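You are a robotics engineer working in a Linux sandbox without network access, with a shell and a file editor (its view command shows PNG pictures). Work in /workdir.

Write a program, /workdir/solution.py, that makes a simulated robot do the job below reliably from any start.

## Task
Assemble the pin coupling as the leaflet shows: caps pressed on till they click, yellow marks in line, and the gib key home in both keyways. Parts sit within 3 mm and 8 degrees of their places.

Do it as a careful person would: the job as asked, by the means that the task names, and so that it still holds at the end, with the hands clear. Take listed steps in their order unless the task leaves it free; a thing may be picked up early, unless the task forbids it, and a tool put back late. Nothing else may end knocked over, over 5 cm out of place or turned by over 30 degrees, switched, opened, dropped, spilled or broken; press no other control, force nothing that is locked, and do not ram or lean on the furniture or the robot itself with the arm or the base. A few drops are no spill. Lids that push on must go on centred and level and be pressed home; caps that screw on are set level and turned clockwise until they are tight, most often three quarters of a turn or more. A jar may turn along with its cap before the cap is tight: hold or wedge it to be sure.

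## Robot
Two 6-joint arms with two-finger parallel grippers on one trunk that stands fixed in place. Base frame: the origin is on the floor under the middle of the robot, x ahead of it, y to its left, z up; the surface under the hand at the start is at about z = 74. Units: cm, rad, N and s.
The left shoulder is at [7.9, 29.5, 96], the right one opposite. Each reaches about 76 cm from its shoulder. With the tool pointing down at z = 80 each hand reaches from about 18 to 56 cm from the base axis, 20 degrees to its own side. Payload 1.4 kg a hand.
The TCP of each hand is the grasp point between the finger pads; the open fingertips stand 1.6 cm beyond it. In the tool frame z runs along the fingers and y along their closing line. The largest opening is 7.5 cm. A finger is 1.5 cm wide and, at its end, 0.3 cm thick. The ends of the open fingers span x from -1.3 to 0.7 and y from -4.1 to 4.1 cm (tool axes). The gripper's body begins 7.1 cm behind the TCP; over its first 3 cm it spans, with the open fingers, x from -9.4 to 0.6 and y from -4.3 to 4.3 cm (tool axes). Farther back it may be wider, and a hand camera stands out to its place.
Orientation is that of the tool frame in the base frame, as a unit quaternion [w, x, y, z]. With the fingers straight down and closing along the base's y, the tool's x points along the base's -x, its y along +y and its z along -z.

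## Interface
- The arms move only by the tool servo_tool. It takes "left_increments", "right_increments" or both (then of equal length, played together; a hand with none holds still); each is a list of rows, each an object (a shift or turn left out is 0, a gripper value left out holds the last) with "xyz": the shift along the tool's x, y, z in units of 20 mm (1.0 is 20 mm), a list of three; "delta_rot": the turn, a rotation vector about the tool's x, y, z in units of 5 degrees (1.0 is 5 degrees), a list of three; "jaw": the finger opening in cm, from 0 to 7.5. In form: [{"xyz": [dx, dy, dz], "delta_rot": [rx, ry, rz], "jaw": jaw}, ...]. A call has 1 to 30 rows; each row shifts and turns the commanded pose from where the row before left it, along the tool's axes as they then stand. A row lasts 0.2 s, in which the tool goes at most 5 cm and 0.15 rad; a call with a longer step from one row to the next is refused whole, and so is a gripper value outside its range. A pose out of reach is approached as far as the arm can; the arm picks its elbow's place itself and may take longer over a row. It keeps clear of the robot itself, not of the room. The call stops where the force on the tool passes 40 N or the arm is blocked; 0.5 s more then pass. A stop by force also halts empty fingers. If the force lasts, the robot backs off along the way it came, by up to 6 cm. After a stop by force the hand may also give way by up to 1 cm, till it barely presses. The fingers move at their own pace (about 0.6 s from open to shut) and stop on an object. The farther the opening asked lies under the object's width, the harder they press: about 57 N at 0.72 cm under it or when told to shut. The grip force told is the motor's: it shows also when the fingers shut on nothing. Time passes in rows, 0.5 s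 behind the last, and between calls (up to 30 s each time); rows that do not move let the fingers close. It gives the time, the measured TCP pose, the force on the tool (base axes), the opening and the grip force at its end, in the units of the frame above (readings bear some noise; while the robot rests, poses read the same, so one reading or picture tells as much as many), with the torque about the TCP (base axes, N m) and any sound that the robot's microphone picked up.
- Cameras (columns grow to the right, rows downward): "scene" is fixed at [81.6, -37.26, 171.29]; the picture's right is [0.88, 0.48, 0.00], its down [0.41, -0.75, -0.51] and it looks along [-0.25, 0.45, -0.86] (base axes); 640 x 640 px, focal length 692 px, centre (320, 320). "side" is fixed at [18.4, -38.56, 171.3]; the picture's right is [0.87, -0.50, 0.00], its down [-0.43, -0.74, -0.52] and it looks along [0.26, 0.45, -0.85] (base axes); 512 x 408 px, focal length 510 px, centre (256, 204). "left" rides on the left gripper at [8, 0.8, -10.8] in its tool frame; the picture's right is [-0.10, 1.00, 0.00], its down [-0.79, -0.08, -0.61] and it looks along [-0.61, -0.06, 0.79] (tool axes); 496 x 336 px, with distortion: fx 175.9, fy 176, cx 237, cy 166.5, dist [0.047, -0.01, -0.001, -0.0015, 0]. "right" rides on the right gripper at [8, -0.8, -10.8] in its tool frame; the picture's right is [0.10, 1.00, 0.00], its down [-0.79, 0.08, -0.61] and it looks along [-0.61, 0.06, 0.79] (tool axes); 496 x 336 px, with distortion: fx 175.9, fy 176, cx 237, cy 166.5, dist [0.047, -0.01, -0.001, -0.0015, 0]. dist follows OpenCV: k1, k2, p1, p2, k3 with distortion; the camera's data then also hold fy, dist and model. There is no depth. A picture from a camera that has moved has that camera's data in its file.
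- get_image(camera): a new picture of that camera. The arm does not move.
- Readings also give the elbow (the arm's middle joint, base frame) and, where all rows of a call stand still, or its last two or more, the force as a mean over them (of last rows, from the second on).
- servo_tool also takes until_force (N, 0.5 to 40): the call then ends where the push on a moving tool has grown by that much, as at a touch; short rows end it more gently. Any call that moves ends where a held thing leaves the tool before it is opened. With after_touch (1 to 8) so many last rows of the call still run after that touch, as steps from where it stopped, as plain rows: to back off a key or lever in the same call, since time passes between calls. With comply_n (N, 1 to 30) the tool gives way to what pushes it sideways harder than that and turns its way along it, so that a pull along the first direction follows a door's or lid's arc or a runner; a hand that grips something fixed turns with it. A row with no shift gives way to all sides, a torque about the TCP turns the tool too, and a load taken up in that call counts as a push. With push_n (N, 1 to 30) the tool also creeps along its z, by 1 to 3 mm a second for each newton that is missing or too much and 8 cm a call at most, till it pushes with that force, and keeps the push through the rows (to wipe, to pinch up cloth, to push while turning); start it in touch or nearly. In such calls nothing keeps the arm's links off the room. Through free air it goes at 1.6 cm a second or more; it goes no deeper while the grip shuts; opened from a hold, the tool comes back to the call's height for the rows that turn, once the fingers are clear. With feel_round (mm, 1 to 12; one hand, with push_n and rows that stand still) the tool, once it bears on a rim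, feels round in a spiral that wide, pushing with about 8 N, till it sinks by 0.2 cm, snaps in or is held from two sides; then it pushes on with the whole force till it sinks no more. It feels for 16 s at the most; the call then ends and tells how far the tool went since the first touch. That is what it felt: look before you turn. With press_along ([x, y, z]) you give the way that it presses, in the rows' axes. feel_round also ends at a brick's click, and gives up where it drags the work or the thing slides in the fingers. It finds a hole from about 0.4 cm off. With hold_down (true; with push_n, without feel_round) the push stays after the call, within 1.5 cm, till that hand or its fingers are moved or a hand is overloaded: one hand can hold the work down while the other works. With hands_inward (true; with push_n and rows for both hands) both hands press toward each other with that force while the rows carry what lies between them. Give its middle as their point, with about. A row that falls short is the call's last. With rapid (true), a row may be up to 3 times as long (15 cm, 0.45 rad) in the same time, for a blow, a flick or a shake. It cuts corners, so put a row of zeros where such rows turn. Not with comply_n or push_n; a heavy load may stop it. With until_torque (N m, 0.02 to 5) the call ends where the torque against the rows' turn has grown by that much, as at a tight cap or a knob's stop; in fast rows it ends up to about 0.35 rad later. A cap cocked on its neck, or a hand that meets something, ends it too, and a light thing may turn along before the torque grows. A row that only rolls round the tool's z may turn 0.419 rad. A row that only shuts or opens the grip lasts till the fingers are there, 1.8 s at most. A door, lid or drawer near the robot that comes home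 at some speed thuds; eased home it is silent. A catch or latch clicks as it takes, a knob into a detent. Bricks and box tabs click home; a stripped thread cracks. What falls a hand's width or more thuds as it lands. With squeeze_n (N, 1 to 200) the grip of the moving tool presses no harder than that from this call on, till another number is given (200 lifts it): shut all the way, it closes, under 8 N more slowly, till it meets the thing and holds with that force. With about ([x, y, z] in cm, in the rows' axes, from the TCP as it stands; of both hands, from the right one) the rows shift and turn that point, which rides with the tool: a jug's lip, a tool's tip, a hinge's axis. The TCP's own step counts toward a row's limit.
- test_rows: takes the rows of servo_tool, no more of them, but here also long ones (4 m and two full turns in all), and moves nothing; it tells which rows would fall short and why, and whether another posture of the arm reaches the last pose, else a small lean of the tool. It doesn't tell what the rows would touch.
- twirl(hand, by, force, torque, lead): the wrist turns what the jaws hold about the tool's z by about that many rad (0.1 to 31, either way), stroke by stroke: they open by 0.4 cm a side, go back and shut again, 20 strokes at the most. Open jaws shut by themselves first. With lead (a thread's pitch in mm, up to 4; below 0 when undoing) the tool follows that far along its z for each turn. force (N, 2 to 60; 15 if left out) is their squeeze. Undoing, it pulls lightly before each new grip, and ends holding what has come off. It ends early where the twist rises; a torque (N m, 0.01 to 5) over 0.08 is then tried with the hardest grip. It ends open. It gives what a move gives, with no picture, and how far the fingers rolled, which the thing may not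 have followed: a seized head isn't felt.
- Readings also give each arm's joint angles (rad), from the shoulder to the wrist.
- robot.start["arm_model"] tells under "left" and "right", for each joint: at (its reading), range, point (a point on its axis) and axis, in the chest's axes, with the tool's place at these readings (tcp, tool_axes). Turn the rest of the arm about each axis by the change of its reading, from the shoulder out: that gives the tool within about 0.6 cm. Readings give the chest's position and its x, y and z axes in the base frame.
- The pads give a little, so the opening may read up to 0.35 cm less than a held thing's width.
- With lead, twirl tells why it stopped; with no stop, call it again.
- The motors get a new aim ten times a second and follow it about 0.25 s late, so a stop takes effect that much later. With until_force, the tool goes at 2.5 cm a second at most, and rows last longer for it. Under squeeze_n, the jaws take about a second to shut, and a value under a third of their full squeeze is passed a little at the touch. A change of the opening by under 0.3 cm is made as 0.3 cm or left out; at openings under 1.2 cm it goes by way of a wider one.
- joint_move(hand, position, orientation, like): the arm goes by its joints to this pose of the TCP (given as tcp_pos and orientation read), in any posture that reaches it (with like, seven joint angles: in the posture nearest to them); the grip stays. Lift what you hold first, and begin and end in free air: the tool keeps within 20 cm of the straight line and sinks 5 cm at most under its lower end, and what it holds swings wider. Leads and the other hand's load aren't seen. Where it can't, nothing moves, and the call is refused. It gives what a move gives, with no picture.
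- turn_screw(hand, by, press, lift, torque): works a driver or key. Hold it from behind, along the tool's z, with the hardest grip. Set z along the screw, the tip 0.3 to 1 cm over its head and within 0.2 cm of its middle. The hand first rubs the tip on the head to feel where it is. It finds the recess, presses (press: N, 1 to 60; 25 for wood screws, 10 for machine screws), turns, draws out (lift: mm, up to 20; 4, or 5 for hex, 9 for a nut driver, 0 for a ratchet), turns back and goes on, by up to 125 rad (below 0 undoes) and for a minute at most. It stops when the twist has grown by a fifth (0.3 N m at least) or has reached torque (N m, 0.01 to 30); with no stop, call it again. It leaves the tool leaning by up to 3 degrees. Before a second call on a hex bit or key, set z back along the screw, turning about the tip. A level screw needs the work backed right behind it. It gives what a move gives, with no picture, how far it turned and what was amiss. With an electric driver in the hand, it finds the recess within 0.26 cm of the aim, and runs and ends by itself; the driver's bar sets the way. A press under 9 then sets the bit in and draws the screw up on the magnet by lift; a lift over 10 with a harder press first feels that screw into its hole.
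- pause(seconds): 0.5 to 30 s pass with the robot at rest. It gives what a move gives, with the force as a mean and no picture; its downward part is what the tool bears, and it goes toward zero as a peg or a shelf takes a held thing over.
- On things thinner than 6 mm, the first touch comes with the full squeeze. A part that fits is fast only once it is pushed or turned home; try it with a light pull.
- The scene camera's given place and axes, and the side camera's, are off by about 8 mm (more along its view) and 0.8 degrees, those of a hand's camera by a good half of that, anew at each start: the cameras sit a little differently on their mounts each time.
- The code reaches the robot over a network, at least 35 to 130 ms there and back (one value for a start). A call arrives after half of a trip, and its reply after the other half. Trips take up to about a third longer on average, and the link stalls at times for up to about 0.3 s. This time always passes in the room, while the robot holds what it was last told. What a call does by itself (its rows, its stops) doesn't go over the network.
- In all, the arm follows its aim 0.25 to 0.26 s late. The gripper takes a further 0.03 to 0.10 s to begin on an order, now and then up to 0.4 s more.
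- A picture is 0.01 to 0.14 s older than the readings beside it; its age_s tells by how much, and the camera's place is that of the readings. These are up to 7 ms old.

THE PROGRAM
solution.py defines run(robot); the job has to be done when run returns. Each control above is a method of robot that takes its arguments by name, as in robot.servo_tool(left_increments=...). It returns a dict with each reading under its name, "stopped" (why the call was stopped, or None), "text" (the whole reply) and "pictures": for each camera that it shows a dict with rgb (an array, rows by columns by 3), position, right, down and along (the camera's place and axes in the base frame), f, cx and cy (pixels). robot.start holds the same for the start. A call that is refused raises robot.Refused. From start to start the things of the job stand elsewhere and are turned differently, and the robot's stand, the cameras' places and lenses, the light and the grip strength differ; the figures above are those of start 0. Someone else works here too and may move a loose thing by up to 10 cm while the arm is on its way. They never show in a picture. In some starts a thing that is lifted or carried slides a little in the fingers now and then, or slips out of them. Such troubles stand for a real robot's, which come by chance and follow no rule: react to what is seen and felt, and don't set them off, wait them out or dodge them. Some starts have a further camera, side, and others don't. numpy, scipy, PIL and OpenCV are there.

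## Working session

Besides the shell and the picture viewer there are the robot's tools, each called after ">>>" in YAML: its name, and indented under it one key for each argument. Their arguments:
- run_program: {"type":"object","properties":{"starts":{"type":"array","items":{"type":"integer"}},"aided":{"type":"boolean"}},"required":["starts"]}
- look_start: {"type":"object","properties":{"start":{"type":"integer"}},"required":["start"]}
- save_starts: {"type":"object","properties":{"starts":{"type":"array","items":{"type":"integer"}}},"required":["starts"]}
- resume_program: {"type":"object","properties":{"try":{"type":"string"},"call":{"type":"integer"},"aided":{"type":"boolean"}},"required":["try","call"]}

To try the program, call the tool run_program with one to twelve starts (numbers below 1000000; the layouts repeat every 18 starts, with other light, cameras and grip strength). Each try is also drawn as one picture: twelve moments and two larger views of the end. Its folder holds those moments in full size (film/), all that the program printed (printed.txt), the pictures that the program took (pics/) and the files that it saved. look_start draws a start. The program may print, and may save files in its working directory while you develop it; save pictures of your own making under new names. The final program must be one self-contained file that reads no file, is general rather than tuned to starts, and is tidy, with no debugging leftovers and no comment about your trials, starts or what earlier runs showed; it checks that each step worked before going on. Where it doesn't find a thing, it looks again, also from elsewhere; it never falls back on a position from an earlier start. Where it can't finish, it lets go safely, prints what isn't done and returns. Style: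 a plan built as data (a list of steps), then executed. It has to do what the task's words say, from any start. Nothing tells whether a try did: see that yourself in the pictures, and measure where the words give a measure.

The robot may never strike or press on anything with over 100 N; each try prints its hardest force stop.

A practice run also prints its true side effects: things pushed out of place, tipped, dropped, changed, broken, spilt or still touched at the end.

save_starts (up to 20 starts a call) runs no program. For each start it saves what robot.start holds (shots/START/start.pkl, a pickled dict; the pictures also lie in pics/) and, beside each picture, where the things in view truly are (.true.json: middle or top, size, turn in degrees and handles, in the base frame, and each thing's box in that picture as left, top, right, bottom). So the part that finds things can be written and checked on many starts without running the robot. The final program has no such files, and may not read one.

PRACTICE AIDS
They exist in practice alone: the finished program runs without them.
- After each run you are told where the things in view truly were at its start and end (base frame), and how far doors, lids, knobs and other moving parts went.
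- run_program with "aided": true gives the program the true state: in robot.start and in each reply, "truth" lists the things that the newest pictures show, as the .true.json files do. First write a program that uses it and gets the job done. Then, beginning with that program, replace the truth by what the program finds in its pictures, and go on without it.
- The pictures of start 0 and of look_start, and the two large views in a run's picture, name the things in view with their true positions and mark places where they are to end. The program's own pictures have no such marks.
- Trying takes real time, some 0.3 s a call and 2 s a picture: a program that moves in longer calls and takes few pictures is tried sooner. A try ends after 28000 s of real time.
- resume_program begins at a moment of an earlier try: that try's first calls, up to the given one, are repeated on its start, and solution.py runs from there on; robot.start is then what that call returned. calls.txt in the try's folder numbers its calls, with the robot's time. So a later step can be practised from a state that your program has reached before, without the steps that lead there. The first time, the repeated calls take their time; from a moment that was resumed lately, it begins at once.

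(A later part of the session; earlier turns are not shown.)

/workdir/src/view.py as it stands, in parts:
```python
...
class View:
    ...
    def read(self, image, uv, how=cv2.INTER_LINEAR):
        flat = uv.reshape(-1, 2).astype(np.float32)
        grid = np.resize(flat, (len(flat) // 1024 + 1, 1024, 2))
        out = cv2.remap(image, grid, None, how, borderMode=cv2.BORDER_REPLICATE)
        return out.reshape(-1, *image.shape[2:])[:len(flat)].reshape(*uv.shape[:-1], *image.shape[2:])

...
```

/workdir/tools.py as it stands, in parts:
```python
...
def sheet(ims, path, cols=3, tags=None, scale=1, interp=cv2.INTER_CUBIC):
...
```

```bash
cd /workdir && cat src/geo.py src/shape.py src/view.py
```

```text
import math
import numpy as np
import cv2
from scipy.spatial import ConvexHull
from scipy.spatial.transform import Rotation

rad, deg = math.radians, math.degrees
norm = np.linalg.norm
X, Y, Z = np.eye(3)


# ---------------------------------------------------------------- poses (4 x 4, cm)

def turn(v):
    return cv2.Rodrigues(np.array(v, float))[0]


def turn_of(R):
    return Rotation.from_matrix(R).as_rotvec()


def pose(p=(0, 0, 0), R=None):
    T = np.eye(4)
    T[:3, 3] = p
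    if R is not None:
        T[:3, :3] = R
    return T


def inv(T):
    return pose(-T[:3, :3].T @ T[:3, 3], T[:3, :3].T)


def carry(T, points):
    return np.asarray(points, float) @ T[:3, :3].T + T[:3, 3]


def twist(d):
    """The small motion with the shift d[:3] and the rotation vector d[3:]."""
    return pose(d[:3], turn(d[3:]))


def twist_of(T):
    return np.r_[T[:3, 3], turn_of(T[:3, :3])]


def shifted(T, by):
    return pose(T[:3, 3] + by, T[:3, :3])


def unit(v):
    return v / np.maximum(norm(v, axis=-1, keepdims=True), 1e-9)


def wrap(a):
    return (a + math.pi) % (2 * math.pi) - math.pi


def adjoint(T):
    """Takes a twist in the frame T to the same twist in T's parent frame."""
    A = np.zeros((6, 6))
    A[:3, :3] = A[3:, 3:] = T[:3, :3]
    A[:3, 3:] = np.cross(T[:3, 3], T[:3, :3].T).T
    return A


# ---------------------------------------------------------------- shapes

class Drum:
    """An upright cylinder, less its holes."""

    def __init__(self, r, z0, z1, at=(0, 0), holes=()):
        self.r, self.z0, self.z1, self.at, self.holes = r, z0, z1, np.array(at, float), holes

    def span(self, o, d, grow):
        q, e = o[:, :2] - self.at, d[:, :2]
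        a, b = (e * e).sum(1) + 1e-12, (q * e).sum(1)
        disc = b * b - a * ((q * q).sum(1) - (self.r + grow) ** 2)
        root = np.sqrt(np.maximum(disc, 0))
        dz = np.where(abs(d[:, 2]) < 1e-9, 1e-9, d[:, 2])
        u, v = (self.z0 - grow - o[:, 2]) / dz, (self.z1 + grow - o[:, 2]) / dz
        near = np.maximum((-b - root) / a, np.minimum(u, v))
        far = np.minimum((-b + root) / a, np.maximum(u, v))
        return near, np.where(disc > 0, far, near - 1)


class Hull:
    """The convex hull of some points, less its holes."""

    def __init__(self, points, holes=()):
        self.points, self.holes = np.array(points, float), holes
        self.planes = np.unique(ConvexHull(self.points).equations.round(6), axis=0)

    def span(self, o, d, grow):
        out = o @ self.planes[:, :3].T + self.planes[:, 3] - grow
        rate = d @ self.planes[:, :3].T
        t = -out / np.where(abs(rate) < 1e-9, 1e-9, rate)
        return np.where(rate < -1e-9, t, -1e9).max(1), np.where(rate >= -1e-9, t, 1e9).min(1)


def block(xs, ys, zs, holes=()):
    return Hull([(x, y, z) for x in xs for y in ys for z in zs], holes)


class Shape:
    """Solids that hide what is behind them, and the edges that they show in a picture."""

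    def __init__(self, radius, slack=-0.04):
        self.radius, self.slack = radius, slack
        self.solids, self.rims, self.walls, self.lines = [], [], [], []

    def drum(self, r, z0, z1, bevel=(0, 0), at=(0, 0), holes=(), foot=True, tag="body"):
        """Adds a cylinder; bevel gives the chamfers of its lower and upper rims."""
        self.solids.append(Drum(r, z0, z1, at, holes))
        self.walls.append((r, z0 + bevel[0], z1 - bevel[1], at, tag))
        self.rims.append((r, z1, at, 1, 1, bevel[1], tag))
        if foot:
            self.rims.append((r, z0, at, 1, -1, bevel[0], tag))
        return self

    def mouth(self, r, z, at=(0, 0), up=1, bevel=0, tag="hole"):
        self.rims.append((r, z, at, -1, up, bevel, tag))
        return self

    def path(self, *points, tag="body"):
        self.lines += [(np.array(a, float), np.array(b, float), tag) for a, b in zip(points, points[1:])]
        return self

    def may_hide(self, T, eye, point, radius):
        way = eye - point
        share = np.clip((T[:3, 3] - point) @ way / (way @ way), 0, 1)
        return norm(point + share * way - T[:3, 3]) < self.radius + radius

    def hides(self, o, d, reach, grow=-0.04):
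        """Which of the rays from o along d meet the shape within their reach."""
        hidden = np.zeros(len(o), bool)
        for solid in self.solids:
            near, far = solid.span(o, d, grow)
            near, far = np.maximum(near, 0.03), np.minimum(far, reach)
            hit = far > near
            if solid.holes and hit.any():
                spans = [hole.span(o, d, 0.05 + max(grow, 0)) for hole in solid.holes]
                for a, b in spans + spans[::-1]:
                    near = np.where((a <= near) & (b > near), b, near)
                hit = far > near
            hidden |= hit
        return hidden

    def edges(self, eye, step):
        """Points on the edges that eye sees: places, tangents, tags, and which of them are creases."""
        points, corners, tangents, tags, creases = [], [], [], [], []

        def add(p, corner, t, tag, crease):
            points.append(p)
            corners.append(corner)
            tangents.append(np.broadcast_to(t, p.shape))
            tags.extend([tag] * len(p))
            creases.append(np.broadcast_to(crease, len(p)))

        def along(a, b):
            n = max(1, int(norm(b - a) / step))
            return a + (b - a) * ((np.arange(n) + 0.5) / n)[:, None]

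        for r, z, at, out, up, bevel, tag in self.rims:
            n = max(10, int(2 * math.pi * r / step))
            a = (np.arange(n) + 0.5) * 2 * math.pi / n
            radial = np.c_[np.cos(a), np.sin(a), np.zeros(n)]
            p = np.r_[at, z] + r * radial
            flat, side = up * (eye - p)[:, 2], out * ((eye - p) * radial).sum(1)
            crease = (flat > 0) & (side > 0)
            share = np.where(crease, 0.5, (flat > 0) != (flat + side > 0))[:, None]
            q = p - bevel * (share * out * radial + (1 - share) * up * Z)
            keep = (flat > 0) | (side > 0)
            add(q[keep], p[keep], np.cross(Z, radial)[keep], tag, crease[keep])
        for r, z0, z1, at, tag in self.walls:
            v = eye[:2] - at
            if norm(v) > 1.5 * r:
                for sign in (1, -1):
                    a = math.atan2(v[1], v[0]) + sign * math.acos(r / norm(v))
                    xy = at + r * np.array([math.cos(a), math.sin(a)])
                    p = along(np.r_[xy, z0], np.r_[xy, z1])
                    add(p, p, Z, tag, False)
        for a, b, tag in self.lines:
            add(along(a, b), along(a, b), unit(b - a), tag, False)
        corners = np.vstack(corners)
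        seen = ~self.hides(corners, unit(eye - corners), norm(eye - corners, axis=1))
        return np.vstack(points)[seen], np.vstack(tangents)[seen], np.array(tags)[seen], np.concatenate(creases)[seen]


# ---------------------------------------------------------------- pictures

class View:
    """One picture, the pose of its camera, and the things known to block its sight."""

    def __init__(self, picture):
        self.img = picture["rgb"].astype(np.float32)
        self.size = np.array(self.img.shape[1::-1])
        self.f = np.array([picture["f"], picture.get("fy", picture["f"])])
        self.c = np.array([picture["cx"], picture["cy"]]) - 0.5
        self.dist = np.array(picture.get("dist", np.zeros(5)), float)
        u, _, vt = np.linalg.svd(np.c_[picture["right"], picture["down"], picture["along"]])
        self.told = pose(picture["position"], u @ vt)
        self.T = self.told
        self.masked = np.zeros(self.img.shape[:2], bool)
        self.fields = {}

    @property
    def eye(self):
        return self.T[:3, 3]

    def pixels(self, points):
        """Where points of the base frame show; those behind or far beside the camera go outside the picture."""
        q = (points - self.eye) @ self.T[:3, :3]
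        depth = np.maximum(q[..., 2], 1e-3)
        x, y = np.clip(q[..., 0] / depth, -2, 2), np.clip(q[..., 1] / depth, -2, 2)
        r2 = np.minimum(x * x + y * y, 4)
        k1, k2, p1, p2, k3 = self.dist
        g = 1 + r2 * (k1 + r2 * (k2 + r2 * k3))
        return np.stack([x * g + 2 * p1 * x * y + p2 * (r2 + 2 * x * x),
                         y * g + 2 * p2 * x * y + p1 * (r2 + 2 * y * y)], -1) * self.f + self.c

    def rays(self, uv):
        K = np.array([[self.f[0], 0, self.c[0]], [0, self.f[1], self.c[1]], [0, 0, 1]])
        flat = cv2.undistortPoints(np.array(uv, float).reshape(-1, 1, 2), K, self.dist).reshape(-1, 2)
        return unit(np.c_[flat, np.ones(len(flat))] @ self.T[:3, :3].T)

    def on_plane(self, uv, z):
        d = self.rays(uv)
        return self.eye + d * ((z - self.eye[2]) / np.minimum(d[:, 2], -1e-3))[:, None]

    def scale(self, point):
        """Pixels to a centimetre at that point."""
        return self.f[0] / max((point - self.eye) @ self.T[:3, 2], 1.0)

    def shows(self, uv, margin=2):
        inside = ((uv >= margin) & (uv <= self.size - 1 - margin)).all(-1)
        at = np.clip(np.round(uv).astype(int), 0, self.size - 1)
        return inside & ~self.masked[at[..., 1], at[..., 0]]

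    def read(self, image, uv, how=cv2.INTER_LINEAR):
        flat = uv.reshape(-1, 2).astype(np.float32)
        grid = np.resize(flat, (len(flat) // 1024 + 1, 1024, 2))
        out = cv2.remap(image, grid, None, how, borderMode=cv2.BORDER_REPLICATE)
        return out.reshape(-1, *image.shape[2:])[:len(flat)].reshape(*uv.shape[:-1], *image.shape[2:])

    def field(self, blur):
        """Edge strength (0 to 1) times the cosine and sine of twice the edge normal's angle."""
        if blur not in self.fields:
            if blur:
                self.fields[blur] = cv2.GaussianBlur(self.field(0), (0, 0), blur) * math.sqrt(1 + 0.5 * blur ** 2)
            else:
                soft = np.log(cv2.GaussianBlur(self.img, (0, 0), 0.7) + 25)
                gx, gy = cv2.Sobel(soft, -1, 1, 0) / 8, cv2.Sobel(soft, -1, 0, 1) / 8
                a, b = (gx * gx - gy * gy).sum(2), 2 * (gx * gy).sum(2)
                power = (gx * gx + gy * gy).sum(2)
                floor = 0.025 ** 2 + 3 * np.median(power)
                self.fields[0] = np.dstack([a, b]) / (power + floor)[..., None] * ~self.masked[..., None]
        return self.fields[blur]

    def outline(self, shape, T, blockers=(), spacing=1.5, tags=None):
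        """The visible edge points of a shape at T: in its frame, their pixels and normals, tags and creases."""
        step = max(spacing / self.scale(T[:3, 3]), 0.06)
        points, tangents, tag, crease = shape.edges(carry(inv(T), self.eye), step)
        world = carry(T, points)
        uv = self.pixels(world)
        keep = self.shows(uv) & (np.isin(tag, tags) if tags else True)
        for other, where in blockers:
            if keep.any() and other.may_hide(where, self.eye, T[:3, 3], shape.radius):
                back = inv(where)
                q = carry(back, world)
                d = carry(back, self.eye) - q
                keep &= ~other.hides(q, unit(d), norm(d, axis=1), other.slack)
        way = unit(self.pixels(world + 0.01 * tangents @ T[:3, :3].T) - uv)
        return points[keep], uv[keep], np.c_[-way[:, 1], way[:, 0]][keep], tag[keep], crease[keep]

    def agreement(self, uv, normals, blur=0):
        """How well the picture's edges follow these points (about 1 at best, 0 by chance), point by point."""
        doubled = np.stack([normals[..., 0] ** 2 - normals[..., 1] ** 2, 2 * normals[..., 0] * normals[..., 1]], -1)
        return (self.read(self.field(blur), uv) * doubled).sum(-1) * self.shows(uv, 0)

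    def nearest_edges(self, uv, normals, reach):
        """The distance along each normal to the likeliest edge, and that edge's contrast."""
        s = np.arange(-reach - 1, reach + 1.01, 0.25)
        across = uv[:, None] + s[None, :, None] * normals[:, None]
        beside = np.c_[normals[:, 1], -normals[:, 0]][:, None]
        profile = self.read(self.img, np.stack([across + k * beside for k in (-0.8, 0, 0.8)]), cv2.INTER_CUBIC).mean(0)
        g, s = norm(profile[:, 4:] - profile[:, :-4], axis=2), s[2:-2]
        peak = (g[:, 1:-1] >= g[:, :-2]) & (g[:, 1:-1] >= g[:, 2:])
        merit = peak * np.sqrt(g[:, 1:-1]) * np.exp(-0.5 * (s[1:-1] / reach) ** 2)
        i, k = merit.argmax(1) + 1, np.arange(len(uv))
        a, b, c = g[k, i - 1], g[k, i], g[k, i + 1]
        return s[i] + np.clip(0.125 * (a - c) / np.minimum(a - 2 * b + c, -1e-6), -0.25, 0.25), b * (merit.max(1) > 0)

    def pull(self, shape, T, blockers, reach):
        """The normal equations, in a twist of the shape's frame, that draw its edges onto the picture's."""
        points, uv, normals, _, crease = self.outline(shape, T, blockers)
        if len(points) < 5:
            return np.zeros((6, 6)), np.zeros(6)
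        off, contrast = self.nearest_edges(uv, normals, reach)
        world = carry(T, points)
        shift = np.stack([((self.pixels(world + 0.01 * T[:3, k]) - uv) * normals).sum(1) / 0.01 for k in range(3)], 1)
        J = np.c_[shift, np.cross(points, shift)]
        w = np.minimum(contrast / 15, 1) ** 2 * np.where(crease, 0.5, 1) / (1 + (off / (0.4 * reach)) ** 2) / EDGE_NOISE ** 2
        return J.T @ (J * w[:, None]), J.T @ (w * off)

    def rate(self, shape, T, blockers=(), tags=None):
        """The mean agreement along a shape's visible edges, and how many points that rests on."""
        _, uv, normals, _, crease = self.outline(shape, T, blockers, tags=tags)
        if len(uv) < 3:
            return 0.0, 0
        return float(np.average(self.agreement(uv, normals), weights=np.where(crease, 0.5, 1))), len(uv)

    def sweep(self, shape, T, shifts, blockers=(), blur=1.0, tags=None):
        """The agreement for each of many shifts of a shape."""
        points, _, normals, _, crease = self.outline(shape, T, blockers, spacing=2.5, tags=tags)
        if len(points) < 5:
            return np.zeros(len(shifts))
        uv = self.pixels(carry(T, points)[None] + shifts[:, None])
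        return np.average(self.agreement(uv, normals, blur), axis=1, weights=np.where(crease, 0.5, 1))


def align(sights, shape, T, spread, start=None, reaches=(2.5, 1.8, 1.2, 1.2)):
    """Fits a shape's pose to pictures. T and spread (a covariance in its frame) are what is known before.

    A sight is (view, the frame that T is given in, blockers). Gives the pose and the pictures' information."""
    prior, now = np.linalg.inv(spread), T if start is None else start
    for reach in reaches:
        H, g = np.zeros((6, 6)), np.zeros(6)
        for view, frame, blockers in sights:
            h, b = view.pull(shape, frame @ now, blockers, reach)
            H, g = H + h, g + b
        now = now @ twist(np.linalg.solve(H + prior, g + prior @ twist_of(inv(now) @ T)))
    return now, H


def spread_of(*sigmas):
    """A covariance from three deviations in cm and three in degrees."""
    return np.diag(np.r_[sigmas[:3], np.radians(sigmas[3:])] ** 2)


def grid(radius, step, u=X, v=Y):
    g = np.arange(-int(radius / step), int(radius / step) + 1) * step
    a, b = (m.ravel() for m in np.meshgrid(g, g))
    keep = a * a + b * b <= radius ** 2 + 1e-9
    return a[keep, None] * u + b[keep, None] * v
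```

```bash
cd /workdir && cat src/lib0.py ana.py tools.py; cat /tmp/cal2.py
```

```text
import math, time, pickle
import numpy as np
import cv2
from scipy.spatial.transform import Rotation as Rot
np.set_printoptions(precision=2, suppress=True, linewidth=200)
rad, deg = math.radians, math.degrees
def qmat(q):
    return Rot.from_quat([q[1], q[2], q[3], q[0]]).as_matrix()
DOWN = np.diag([-1.0, 1.0, -1.0])
def rv(v): return cv2.Rodrigues(np.array(v, float))[0]
def logr(R): return Rot.from_matrix(R).as_rotvec()
def rz(a): return rv([0, 0, a])
def ry(a): return rv([0, a, 0])
def rx(a): return rv([a, 0, 0])
def att(head, tilt): return rz(rad(head)) @ ry(-rad(tilt)) @ DOWN
SIDE = {"left": 1, "right": -1}
UP, FORE, BEND = 26.4, math.hypot(24.5, 6), math.atan2(6, 24.5)
LO = np.array([-2.58, -1.53, 0.30, -1.53, -1.53, -2.05]); HI = np.array([2.58, 2.05, 3.05, 1.53, 1.53, 2.05])
def fk(side, q):
    a, s, e, w, y, r = q
    R = rz(a); p = np.array([6.0, 30.0 * SIDE[side], 96.0]) + R @ [2, 0, 0]
    R = R @ ry(s); p = p + R @ [0, 0, UP]
    R = R @ ry(e - math.pi / 2); p = p + R @ [24.5, 0, 6]
    R = R @ ry(w - math.pi / 2); p = p + R @ [0, 0, -7.4]
    R = R @ rx(y) @ rz(r); p = p + R @ [-4.4, 0, -16.63]
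    return p, R @ DOWN
def ik(side, p, R):
    W = p - R @ [4.4, 0, 16.63] - [6.0, 30.0 * SIDE[side], 96.0]
    a = math.atan2(W[1], W[0])
    M = rz(-a) @ R @ DOWN
    y = -math.asin(M[1, 2]); pitch = math.atan2(M[0, 2], M[2, 2]); r = math.atan2(M[1, 0], M[1, 1])
    u, v = math.hypot(W[0], W[1]) - 2 + 7.4 * math.sin(pitch), W[2] + 7.4 * math.cos(pitch)
    c = (u * u + v * v - UP ** 2 - FORE ** 2) / (2 * UP * FORE)
    if abs(c) > 1: return None
    b = math.acos(c)
    s = math.atan2(u, v) - math.atan2(FORE * math.sin(b), UP + FORE * math.cos(b))
    e = b + BEND
    return np.array([a, s, e, pitch - s - e + math.pi, y, r])
def ok(q, m=0.03): return q is not None and (q > LO + m).all() and (q < HI - m).all()
def rows_of(poses, jaw=None):
    rows = []
    for (p0, R0), (p1, R1) in zip(poses, poses[1:]):
        row = {"xyz": (R0.T @ (p1 - p0) / 2.0).tolist(), "delta_rot": (np.degrees(logr(R0.T @ R1)) / 5.0).tolist()}
        if jaw is not None: row["jaw"] = jaw
        rows.append(row)
    return rows
def line(p0, R0, p1, R1, step=3.0, turn=0.12):
    w = logr(R0.T @ R1)
    n = max(1, math.ceil(np.linalg.norm(p1 - p0) / step), math.ceil(np.linalg.norm(w) / turn))
    return [(p0 + (p1 - p0) * i / n, R0 @ rv(w * i / n)) for i in range(n + 1)]
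LOG = []
class Arm:
    def __init__(s, robot, name):
        s.robot, s.name = robot, name
        s.r = robot.start
        s.cp, s.cR = s.pose()
    def pose(s):
        return np.array(s.r[s.name + "_tcp_pos"]), qmat(s.r[s.name + "_orientation"])
    def play(s, poses, jaw=None, quiet=False, **kw):
        rows = rows_of(poses, jaw)
        for i in range(0, len(rows), 30):
            s.r = s.robot.servo_tool(**{s.name + "_increments": rows[i:i + 30]}, **kw)
        s.cp, s.cR = poses[-1]
        q, Q = s.pose()
        if not quiet: print(s.name, "t", s.r["clock"], "cmd", s.cp, "err", q - s.cp, "rot", np.degrees(logr(Q @ s.cR.T)), "F", s.r[s.name + "_ft_force"], s.r[s.name + "_grip_width"], s.r["stopped"])
        return s.r
    def go(s, p, R=None, jaw=None, step=3.0, **kw):
        p = np.array(p, float); R = s.cR if R is None else R
        P = line(s.cp, s.cR, p, R, step)
        if not all(ok(ik(s.name, *x), 0) for x in P[1:]): print("UNREACHABLE", p); return None
        return s.play(P, jaw, **kw)
    def goj(s, p, R, jaw=None):
        q0, q1 = ik(s.name, s.cp, s.cR), ik(s.name, np.array(p, float), R)
        if not ok(q1, 0): print("UNREACHABLE", p, q1); return None
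        n = 2
        while True:
            P = [fk(s.name, q0 + (q1 - q0) * i / n) for i in range(n + 1)]
            if all(np.linalg.norm(a[0] - b[0]) < 4 and np.linalg.norm(logr(a[1].T @ b[1])) < 0.13 for a, b in zip(P, P[1:])): break
            n += 1
        return s.play(P, jaw)
    def shot(s, tag, cam=None):
        r = s.robot.get_image(camera=cam or s.name)
        LOG.append(dict(tag=tag, arm=s.name, cam=cam or s.name, pic=r["pictures"][cam or s.name], truth=r.get("truth"), read={k: v for k, v in s.r.items() if k not in ("pictures", "truth", "text")}, cmd=(s.cp, s.cR)))
        return r
def dump(): pickle.dump(LOG, open("log.pkl", "wb"))
def heading(side, p): return deg(math.atan2(p[1] - 30 * SIDE[side], p[0] - 6))
exec(open('/workdir/src/lib0.py').read())
from tools import *
from scipy.spatial import ConvexHull
exec(open('/workdir/src/geo.py').read()); exec(open('/workdir/src/shape.py').read())
from scipy.optimize import least_squares
class Cam:
    def __init__(s, pic):
        s.rgb=pic['rgb']; s.f=np.array([pic['f'],pic.get('fy',pic['f'])]); s.c=np.array([pic['cx'],pic['cy']])-PIXOFF
        s.d=np.array(pic.get('dist',np.zeros(5)),float)
        R=np.c_[pic['right'],pic['down'],pic['along']]; u,_,vt=np.linalg.svd(R); s.T=pose(pic['position'],u@vt); s.T0=s.T.copy()
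        s.img=s.rgb.astype(np.float32)
    def proj(s,P,T=None):
        T=s.T if T is None else T
        c=(P-T[:3,3])@T[:3,:3]; x=c[...,0]/c[...,2]; y=c[...,1]/c[...,2]; r2=x*x+y*y
        k1,k2,p1,p2,k3=s.d; g=1+r2*(k1+r2*(k2+r2*k3))
        return np.stack([x*g+2*p1*x*y+p2*(r2+2*x*x),y*g+p1*(r2+2*y*y)+2*p2*x*y],-1)*s.f+s.c
    def ray(s,uv):
        K=np.array([[s.f[0],0,s.c[0]],[0,s.f[1],s.c[1]],[0,0,1]])
        n=cv2.undistortPoints(np.array(uv,float).reshape(-1,1,2),K,s.d).reshape(-1,2)
        return np.c_[n,np.ones(len(n))]@s.T[:3,:3].T
    def hit(s,uv,z):
        r=s.ray(uv); return s.T[:3,3]+r*((z-s.T[2,3])/r[:,2])[:,None]
    def sample(s,uv):
        sh=uv.shape[:-1]; m=uv.reshape(-1,sh[-1],2).astype(np.float32)
        return cv2.remap(s.img,m[...,0],m[...,1],cv2.INTER_CUBIC,borderMode=cv2.BORDER_REPLICATE).reshape(*sh,3)
    def rect(s,c,z,half,res=30):
        g=np.arange(-half,half,1/res); P=np.stack(np.broadcast_arrays(c[0]-g[:,None],c[1]-g[None,:],z),-1)
        return np.clip(s.sample(s.proj(P)),0,255).astype(np.uint8)
    def slab(s,c,half,z0,z1,res=60):
        "picture on the upright plane through c that faces the camera"
        v=np.r_[np.array(c[:2])-s.T[:2,3],0]; u=unit(np.cross(v,Z))
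        g=np.arange(-half,half,1/res); zz=np.arange(z1,z0,-1/res)
        P=np.r_[c[:2],0]+g[None,:,None]*u+zz[:,None,None]*Z
        return np.clip(s.sample(s.proj(P)),0,255).astype(np.uint8)
PIXOFF=0.5
def visible(cam,shape,T,step=0.2,others=()):
    eye=carry(inv(T),cam.T[:3,3]); P,t,tags,cr=shape.edges(eye,step)
    d=eye-P; L=norm(d,axis=1); keep=np.ones(len(P),bool)
    W=carry(T,P)
    for sh,To in others:
        q=carry(inv(To),W); d=carry(inv(To),cam.T[:3,3])-q; keep&=~sh.hides(q,unit(d),L)
    uv=cam.proj(W); h,w=cam.rgb.shape[:2]
    keep&=(uv>3).all(1)&(uv<[w-4,h-4]).all(1)&((W-cam.T[:3,3])@cam.T[:3,2]>1)
    tt=unit(cam.proj(W+0.01*t@T[:3,:3].T)-uv); n=np.c_[-tt[:,1],tt[:,0]]
    return keep,P,uv,n,tags,cr
def search(cam,uv,n,R):
    s=np.arange(-R-1,R+1.01,0.25); t=np.c_[n[:,1],-n[:,0]]
    prof=sum(cam.sample(uv[:,None]+s[None,:,None]*n[:,None]+k*t[:,None]) for k in (-0.7,0,0.7))/3
    g=norm(prof[:,4:]-prof[:,:-4],axis=2); s=s[2:-2]
    pk=(g[:,1:-1]>=g[:,:-2])&(g[:,1:-1]>=g[:,2:])
    sc=np.where(pk,np.sqrt(g[:,1:-1])*np.exp(-0.5*(s[1:-1]/R)**2),0); i=sc.argmax(1)+1; k=np.arange(len(i))
    a,b,c=g[k,i-1],g[k,i],g[k,i+1]
    return s[i]+0.25*0.5*(a-c)/np.minimum(a-2*b+c,-1e-6),b*(sc.max(1)>0)
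def overlay(cam,items,S=6,pad=12,flip=True,box=None):
    U=[]
    for sh,T in items:
        k,P,uv,n,tags,cr=visible(cam,sh,T,0.12,[x for x in items if x[0] is not sh]); U.append(uv[k])
    U=np.vstack(U); x0,y0=np.maximum(U.min(0)-pad,0).astype(int); x1,y1=(U.max(0)+pad).astype(int)
    if box: x0,y0,x1,y1=box
    im=(255*(cam.rgb[y0:y1,x0:x1]/255.)**0.7).astype(np.uint8)
    if S>20: S=S/max(im.shape[:2])
    im=cv2.resize(im,None,fx=S,fy=S,interpolation=cv2.INTER_CUBIC)
    for u in U: cv2.circle(im,tuple((((u-[x0,y0]+0.5)*S-0.5)*16).astype(int)),12,(0,255,0),-1,cv2.LINE_AA,4)
    return im[::-1,::-1] if flip else im
def basef(d):
    s=Shape(9); H=[(d['hr']*math.cos(a),d['hr']*math.sin(a)) for a in np.radians([45,135,225,315])]
    top=d['top']
    s.drum(d['R'],top-d['th'],top,(0.0,d['bev']),holes=[Drum(d['h'],top-1.2,9,at) for at in H]+[Drum(d['c'],top-1,9)],tag='rim')
    for at in H: s.mouth(d['h'],top,at,bevel=d['hb'])
    s.mouth(d['c'],top,bevel=d['hb'],tag='bore')
    w=d['mw']; s.path((d['R']-.1,w,top),(d['m0'],w,top),(d['m0'],-w,top),(d['R']-.1,-w,top),tag='mark')
    p=d['p']; s.path(*[(p*x,p*y,0.8) for x,y in ((1,1),(-1,1),(-1,-1),(1,-1),(1,1))],tag='plate')
    s.solids+=[block((-p,p),(-p,p),(0,0.8)),Drum(3,0.8,top-1)]
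    return s

def dimfit(make,dims,free,cams,poses,mode,iters=(3,2,1.5,1.2,1.2),prior=(1,0.1),step=0.1,skip=()):
    """fit dims and, per view, the object's pose; poses: object pose per view (world)"""
    dims=dict(dims)
    for R in iters:
      for rep in range(2):
        rows=[];res=[];nv=len(cams);N=len(free)+6*nv
        sh=make(dims); pert=[make({**dims,k:dims[k]+1e-4}) for k in free]
        for i,(c,T) in enumerate(zip(cams,poses)):
            keep,P,uv,n,tags,cr=visible(c,sh,T,step)
            off,g=search(c,uv,n,R)
            J=np.zeros((len(P),N))
            for j,ps in enumerate(pert):
                P2=ps.edges(carry(inv(T),c.T[:3,3]),step)[0]
                if len(P2)!=len(P):
                    from scipy.spatial import cKDTree
                    dd,ii=cKDTree(P2).query(P); P2=np.where((dd<5e-4)[:,None],P2[ii],P)
                J[:,j]=((c.proj(carry(T,P2))-uv)*n).sum(1)/1e-4
            for j in range(6):
                J[:,len(free)+6*i+j]=((c.proj(carry(T@twist(np.eye(6)[j]*1e-4),P))-uv)*n).sum(1)/1e-4
            w=keep*np.minimum(g/15,1)/(1+(off/(0.35*R))**2)*np.where(cr,0.6,1)*~np.isin(tags,skip)
            rows.append(J*w[:,None]**.5);res.append(off*w**.5)
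        A=np.vstack(rows);b=np.concatenate(res)
        lam=np.r_[np.full(len(free),3.0),np.tile(mode,nv)]
        H=A.T@A+np.diag(lam);d=np.linalg.solve(H,A.T@b)
        for j,k in enumerate(free): dims[k]+=d[j]
        poses=[T@twist(d[len(free)+6*i:][:6]) for i,T in enumerate(poses)]
    sd=np.sqrt(np.diag(np.linalg.inv(H)))*0.5
    print(' '.join(f'{k}={dims[k]:.3f}({sd[j]:.3f})' for j,k in enumerate(free)),'rms',np.sqrt((b**2).sum()/(b!=0).sum()))
    return dims,poses

EDGE_NOISE=0.6
exec(open('/workdir/src/view.py').read())
TOP=5.15
def lower_half():
    s=Shape(9); H=[(3.4*math.cos(a),3.4*math.sin(a)) for a in np.radians([45,135,225,315])]
    s.drum(4.9,TOP-1.8,TOP,(0.0,0.03),holes=[Drum(.5,TOP-1.2,9,at) for at in H]+[Drum(1,TOP-1,9)],tag='rim')
    for at in H: s.mouth(.5,TOP,at,bevel=.06)
    s.mouth(1.0,TOP,bevel=.06,tag='bore')
    w=.3; s.path((4.8,w,TOP),(3.52,w,TOP),(3.52,-w,TOP),(4.8,-w,TOP),tag='mark')
    p=6; s.path(*[(p*x,p*y,0.8) for x,y in ((1,1),(-1,1),(-1,-1),(1,-1),(1,1))],tag='plate')
    s.solids+=[block((-p,p),(-p,p),(0,0.8)),Drum(3,0.8,TOP-1)]
    return s
BASE=lower_half()
def yellow(v,uv):
    c=v.read(v.img,uv); return np.log((c[...,0]+c[...,1]+20)/(2*c[...,2]+20))
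def locate_base(v,guess,radius,yaw=None):
    T=pose(guess); sc=v.scale(T[:3,3]); S=grid(radius,1.5/sc)
    m=v.sweep(BASE,T,S,blur=1.5,tags=('rim','bore')); best=[]
    for k in range(4):
        i=m.argmax(); p=T[:3,3]+S[i]; m[norm(S-S[i],axis=1)<2]=-9
        A=np.radians(np.arange(0,360,3)); ring=p+np.c_[4.2*np.cos(A),4.2*np.sin(A),np.full(len(A),TOP)]
        y=yellow(v,v.pixels(ring)); a=A[np.convolve(np.r_[y[-1],y,y[0]],[1,1,1],'valid').argmax()] if yaw is None else yaw
        F,H=align([(v,np.eye(4),())],BASE,pose(p,rz(a)),spread_of(1,1,1,4,4,5),reaches=(4,3,3,2,2,1.2,1.2))
        best.append((v.rate(BASE,F)[0],F,H))
    best.sort(key=lambda b:-b[0]); return best
import pickle, numpy as np, cv2
from PIL import Image
def sheet(ims, path, cols=3, tags=None, scale=1, interp=cv2.INTER_CUBIC):
    ims=[cv2.resize(i,None,fx=scale,fy=scale,interpolation=interp) if scale!=1 else i.copy() for i in ims]
    h=max(i.shape[0] for i in ims);w=max(i.shape[1] for i in ims)
    rows=(len(ims)+cols-1)//cols
    S=np.zeros((rows*h,cols*w,3),np.uint8)
    for k,i in enumerate(ims):
        i=np.ascontiguousarray(i)
        if tags: cv2.putText(i,str(tags[k]),(3,14),0,0.45,(255,255,0),1,cv2.LINE_AA)
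        S[k//cols*h:k//cols*h+i.shape[0],k%cols*w:k%cols*w+i.shape[1]]=i
    Image.fromarray(S).save(path)
exec(open('/workdir/ana.py').read())
out=pickle.load(open('/tmp/cal1.pkl','rb'))
def chain(side,q):
    a,s,e,w,y,r=q; J=[]
    R=rz(a); p=np.array([6.0,30.0*SIDE[side],96.0]); J.append((p,Z)); p=p+R@[2,0,0]; J.append((p,R@Y))
    R=R@ry(s); p=p+R@[0,0,UP]; J.append((p,R@Y))
    R=R@ry(e-math.pi/2); p=p+R@[24.5,0,6]; J.append((p,R@Y))
    R=R@ry(w-math.pi/2); p=p+R@[0,0,-7.4]; J.append((p,R@X))
    R=R@rx(y); J.append((p,R@Z)); R=R@rz(r)
    ms=[(1.2,(J[1][0]+J[2][0])/2),(1.0,(J[2][0]+J[3][0])/2),(.45,J[3][0]+.3*(p-J[3][0])),(.4,p),(.7,p+R@[0,0,-7])]
    tau=[sum(m*np.cross(c-J[i][0],-Z)@J[i][1]*0.0981 for m,c in ms[max(i-1,0):]) for i in range(6)]
    return J,np.array(tau)
def basis(o,kinds):
    n=o['arm']; q=ik(n,o['tool'][:3,3],o['tool'][:3,:3]); J,tau=chain(n,q); C=o['told']; A=adjoint(inv(C))
    S=[A@np.r_[np.cross(p,a),a] for p,a in J]; cols=[];sg=[];nm=[]
    for i in range(6): cols.append(S[i]);sg.append(rad(2));nm.append(f'o{i+1}')
    for i in range(6): cols.append(np.eye(6)[i]);sg.append(.4 if i<3 else rad(.5));nm.append(f'm{i}')
    if 'sag' in kinds:
        for i in (1,2,3,4): cols.append(S[i]*tau[i]/[0,8,5,1,1][i]);sg.append(rad(2));nm.append(f'k{i+1}')
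    if 'lash' in kinds:
        for i in (3,4): cols.append(S[i]*np.tanh(tau[i]/.1));sg.append(rad(1));nm.append(f'b{i+1}')
    if 'gain' in kinds:
        for i in range(6): cols.append(S[i]*(q[i]-[0,1,1,1,0,0][i]));sg.append(rad(1));nm.append(f'g{i+1}')
    if 'root' in kinds:
        for i in range(6): cols.append(A@adjoint(pose(J[0][0]))@np.eye(6)[i]);sg.append(.3 if i<3 else rad(.5));nm.append(f'r{i}')
    if 'tcp' in kinds:
        for i in range(6): cols.append(A@adjoint(o['tool'])@np.eye(6)[i]);sg.append(.3 if i<3 else rad(2));nm.append(f't{i}')
    if 'len' in kinds:
        for i in (1,2): cols.append(A@np.r_[unit(J[i+1][0]-J[i][0]),0,0,0]);sg.append(.2);nm.append(f'l{i}')
    return np.array(cols).T,np.array(sg),nm,q,tau
def solve(s,kinds,show=False):
    O=[o for o in out[s] if o['rate']>0.6 and o['tag']=='cal']
    Bs=[basis(o,kinds) for o in O]; sg=Bs[0][1]; n=len(sg); B0=np.mean([(o['told']@o['rel'])[:3,3] for o in O],0)
    def res(x,raw=False):
        B=pose((B0[0]+x[-3],B0[1]+x[-2],74+x[-4]),rz(math.pi+x[-1])); R=[]
        for o,b in zip(O,Bs):
            th=x[:n] if o['arm']=='left' else x[n:2*n]
            C=o['told']@twist(b[0]@th); F=C@o['rel']; e=np.r_[carry(F,[0,0,5])-carry(B,[0,0,5]),turn_of(F[:3,:3]@B[:3,:3].T)]
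            R.append(e)
        R=np.array(R)
        if raw: return R
        return np.r_[(R/([.05]*3+[rad(.2)]*3)).ravel(),x[:n]/sg,x[n:2*n]/sg,x[-4]/.1]
    r=least_squares(res,np.zeros(2*n+4),loss='soft_l1'); R=res(r.x,True); R[:,3:]=np.degrees(R[:,3:])
    print(s,kinds,'rms',np.sqrt((R**2).mean(0)).round(3),'cost %.0f'%r.cost,'B',B0[:2]+r.x[-3:-1],'%.2f %.2f'%(r.x[-4],deg(r.x[-1])))
    if show:
        for k in (0,1): print('   ',' '.join(f'{nm}={(deg(v) if g<.1 else v):.2f}' for nm,v,g in zip(Bs[0][2],r.x[k*n:k*n+n],sg)))
    return O,Bs,R
if __name__=='__main__':
  for s in out:
    for kinds in ((),('sag',),('sag','lash'),('sag','gain'),('sag','root'),('sag','len'),('sag','tcp')): solve(s,kinds,kinds==('sag',))
```

View /workdir/start0/pics/000_scene.png

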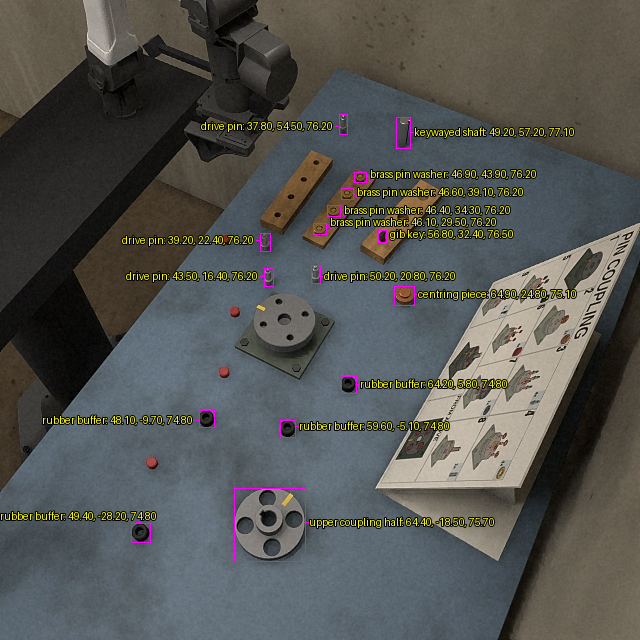

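```bash
cd /workdir && cat src/e4.py; cat > /tmp/s.py <<'E'
exec(open('/workdir/ana.py').read())
L=pickle.load(open('runs/006_start16/log.pkl','rb'))
for i,l in enumerate(L): print(i,l['tag'],l['arm'],l['cam'],l['read'].get('left_grip_width'))
sheet([l['pic']['rgb'][::-1,::-1] for l in L[:12]],'v/a.png',3,[f"{i} {l['tag']}" for i,l in enumerate(L[:12])])
E
python3 /tmp/s.py
```

```text
import sys,io
def run(robot):
    so=sys.stdout; sys.stdout=open("log.txt","w")
    B=np.array([46,3.9])
    L=Arm(robot,"left"); R=Arm(robot,"right")
    R.goj([30,-25,97],att(0,0))
    L.goj([*B,90],att(-33,20),jaw=0); L.go([*B,83]); L.shot("hold")
    for h,az,dist,tilt,z in ((57,57,23,35,84),(20,57,18,35,84),(15,57,15,35,83),(10,57,14,40,82),(20,30,22,35,84),(0,30,17,35,84)):
        A=att(h,tilt); cam=np.r_[B-dist*np.array([math.cos(rad(az)),math.sin(rad(az))]),0]
        p=cam-A@[8,-.8,-10.8]; p[2]=z
        if R.cp[2]>90: R.goj(p+[0,-4,3],A,jaw=7.5)
        R.go(p,A,jaw=7.5 if h==57 else 0)
        if np.linalg.norm(R.pose()[0]-p)>0.6: R.cp,R.cR=R.pose()
        R.shot("obs")
    L.go(L.cp,jaw=3); R.shot("obs"); L.shot("hold"); L.go(L.cp,jaw=0)
    R.go(R.cp+[-3,-8,3]); R.goj([30,-30,97],att(0,0))
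    for tilt in (20,35,5):
        L.go([B[0]-3,B[1],82.5],att(-33,tilt)); L.shot("pre")
        r=L.go(L.cp-[0,0,3],step=0.2,until_force=3); print(r["text"]); L.shot("touch")
        L.go(L.cp); L.go(L.cp); L.cp,L.cR=L.pose()
        for k in range(3): L.go(L.cp-[0,0,0.3],step=0.15)
        L.shot("press")
        r=L.go(L.cp+[0,0,2]); L.shot("up")
    dump(); sys.stdout.close(); sys.stdout=so
0 hold left left 0.0
1 obs right right 0.0
2 obs right right 0.0
3 obs right right 0.0
4 obs right right 0.0
5 obs right right 0.0
6 obs right right 0.0
7 obs right right 0.0
8 hold left left 2.99
9 pre left left 0.0
10 touch left left 0.0
11 press left left 0.0
12 up left left 0.0
13 pre left left 0.0
14 touch left left 0.0
15 press left left 0.0
16 up left left 0.0
17 pre left left 0.0
18 touch left left 0.0
19 press left left 0.0
20 up left left 0.0
```

View /workdir/v/a.png

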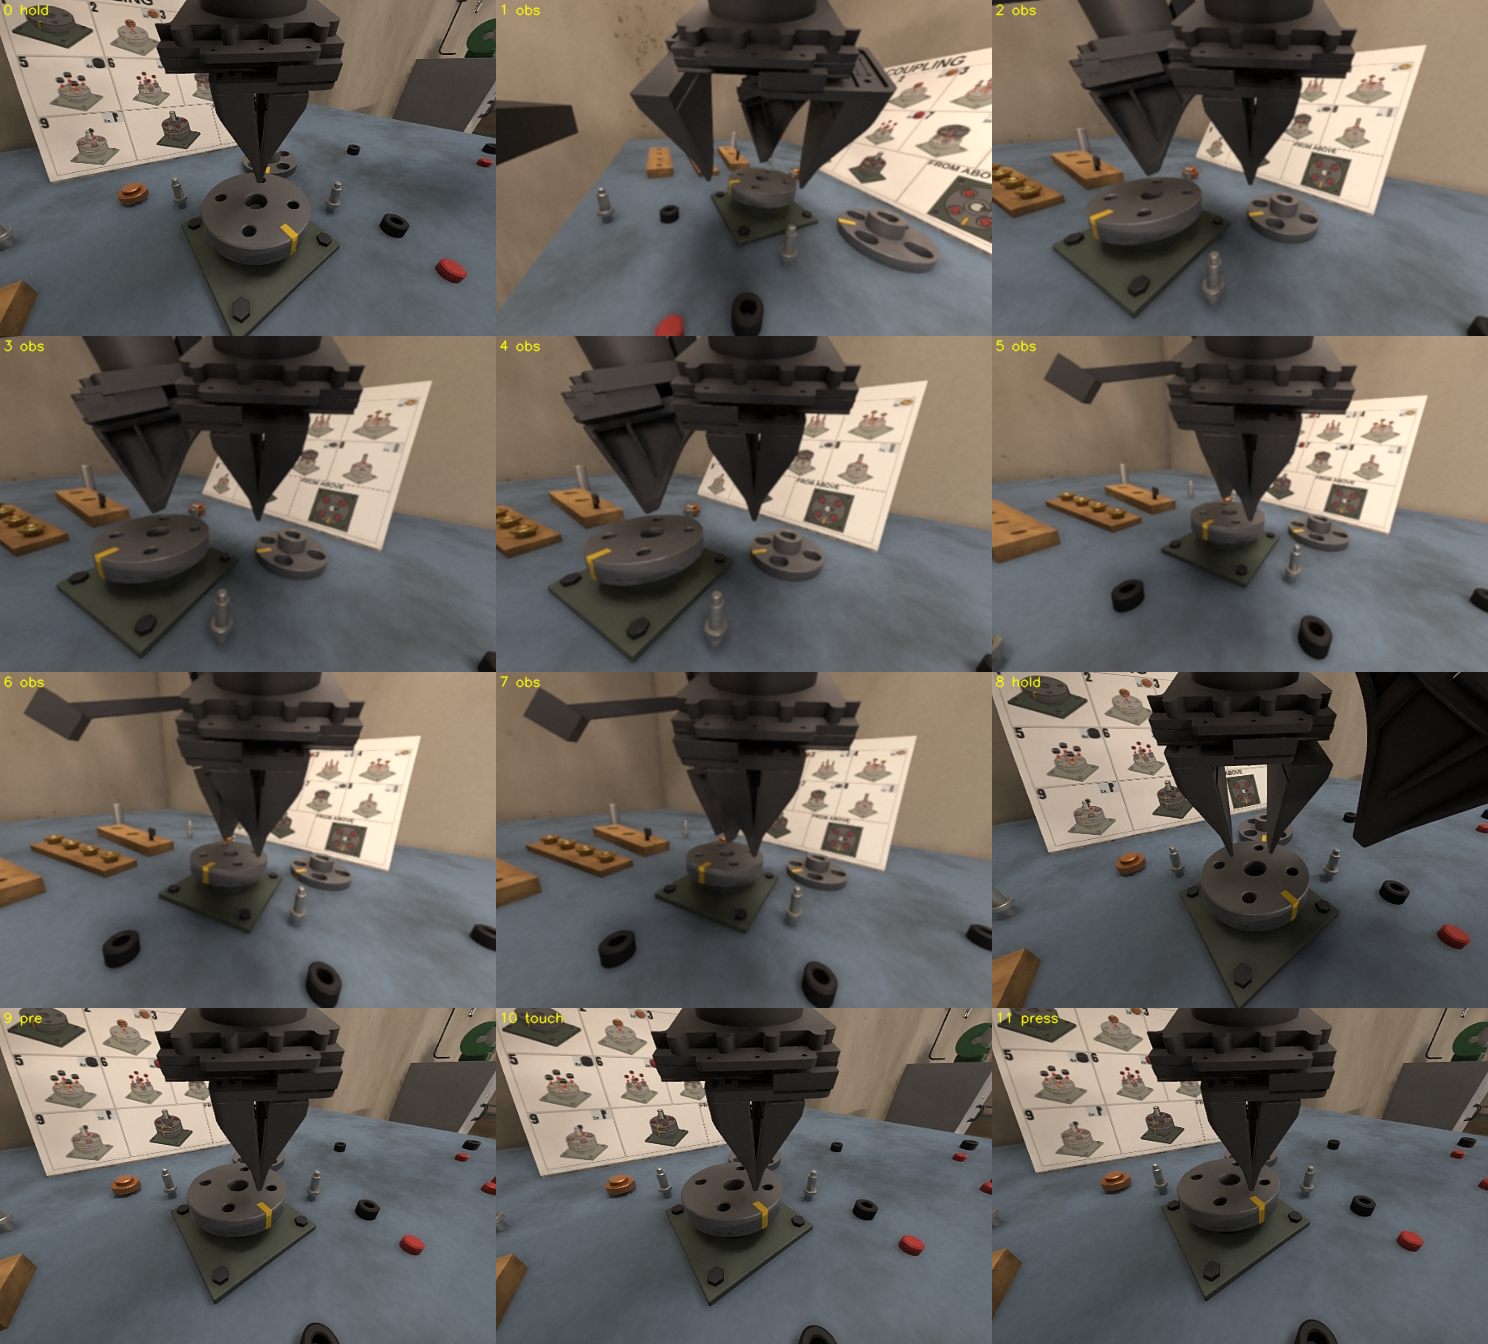

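```bash
cd /workdir && cat > /tmp/s.py <<'E'
exec(open('/workdir/ana.py').read())
L=pickle.load(open('runs/006_start16/log.pkl','rb'))
def g(im): return (255*(im/255.)**0.55).astype(np.uint8)
ims=[g(L[3]['pic']['rgb'][::-1,::-1][60:200,70:230]), g(L[8]['pic']['rgb'][::-1,::-1][60:200,175:335]), g(L[1]['pic']['rgb'][::-1,::-1][60:200,120:280]), g(L[8]['pic']['rgb'][::-1,::-1][50:190,336:496])]
sheet(ims,'v/a.png',2,None,4.5)
E
python3 /tmp/s.py
```

```text
(no output)
```

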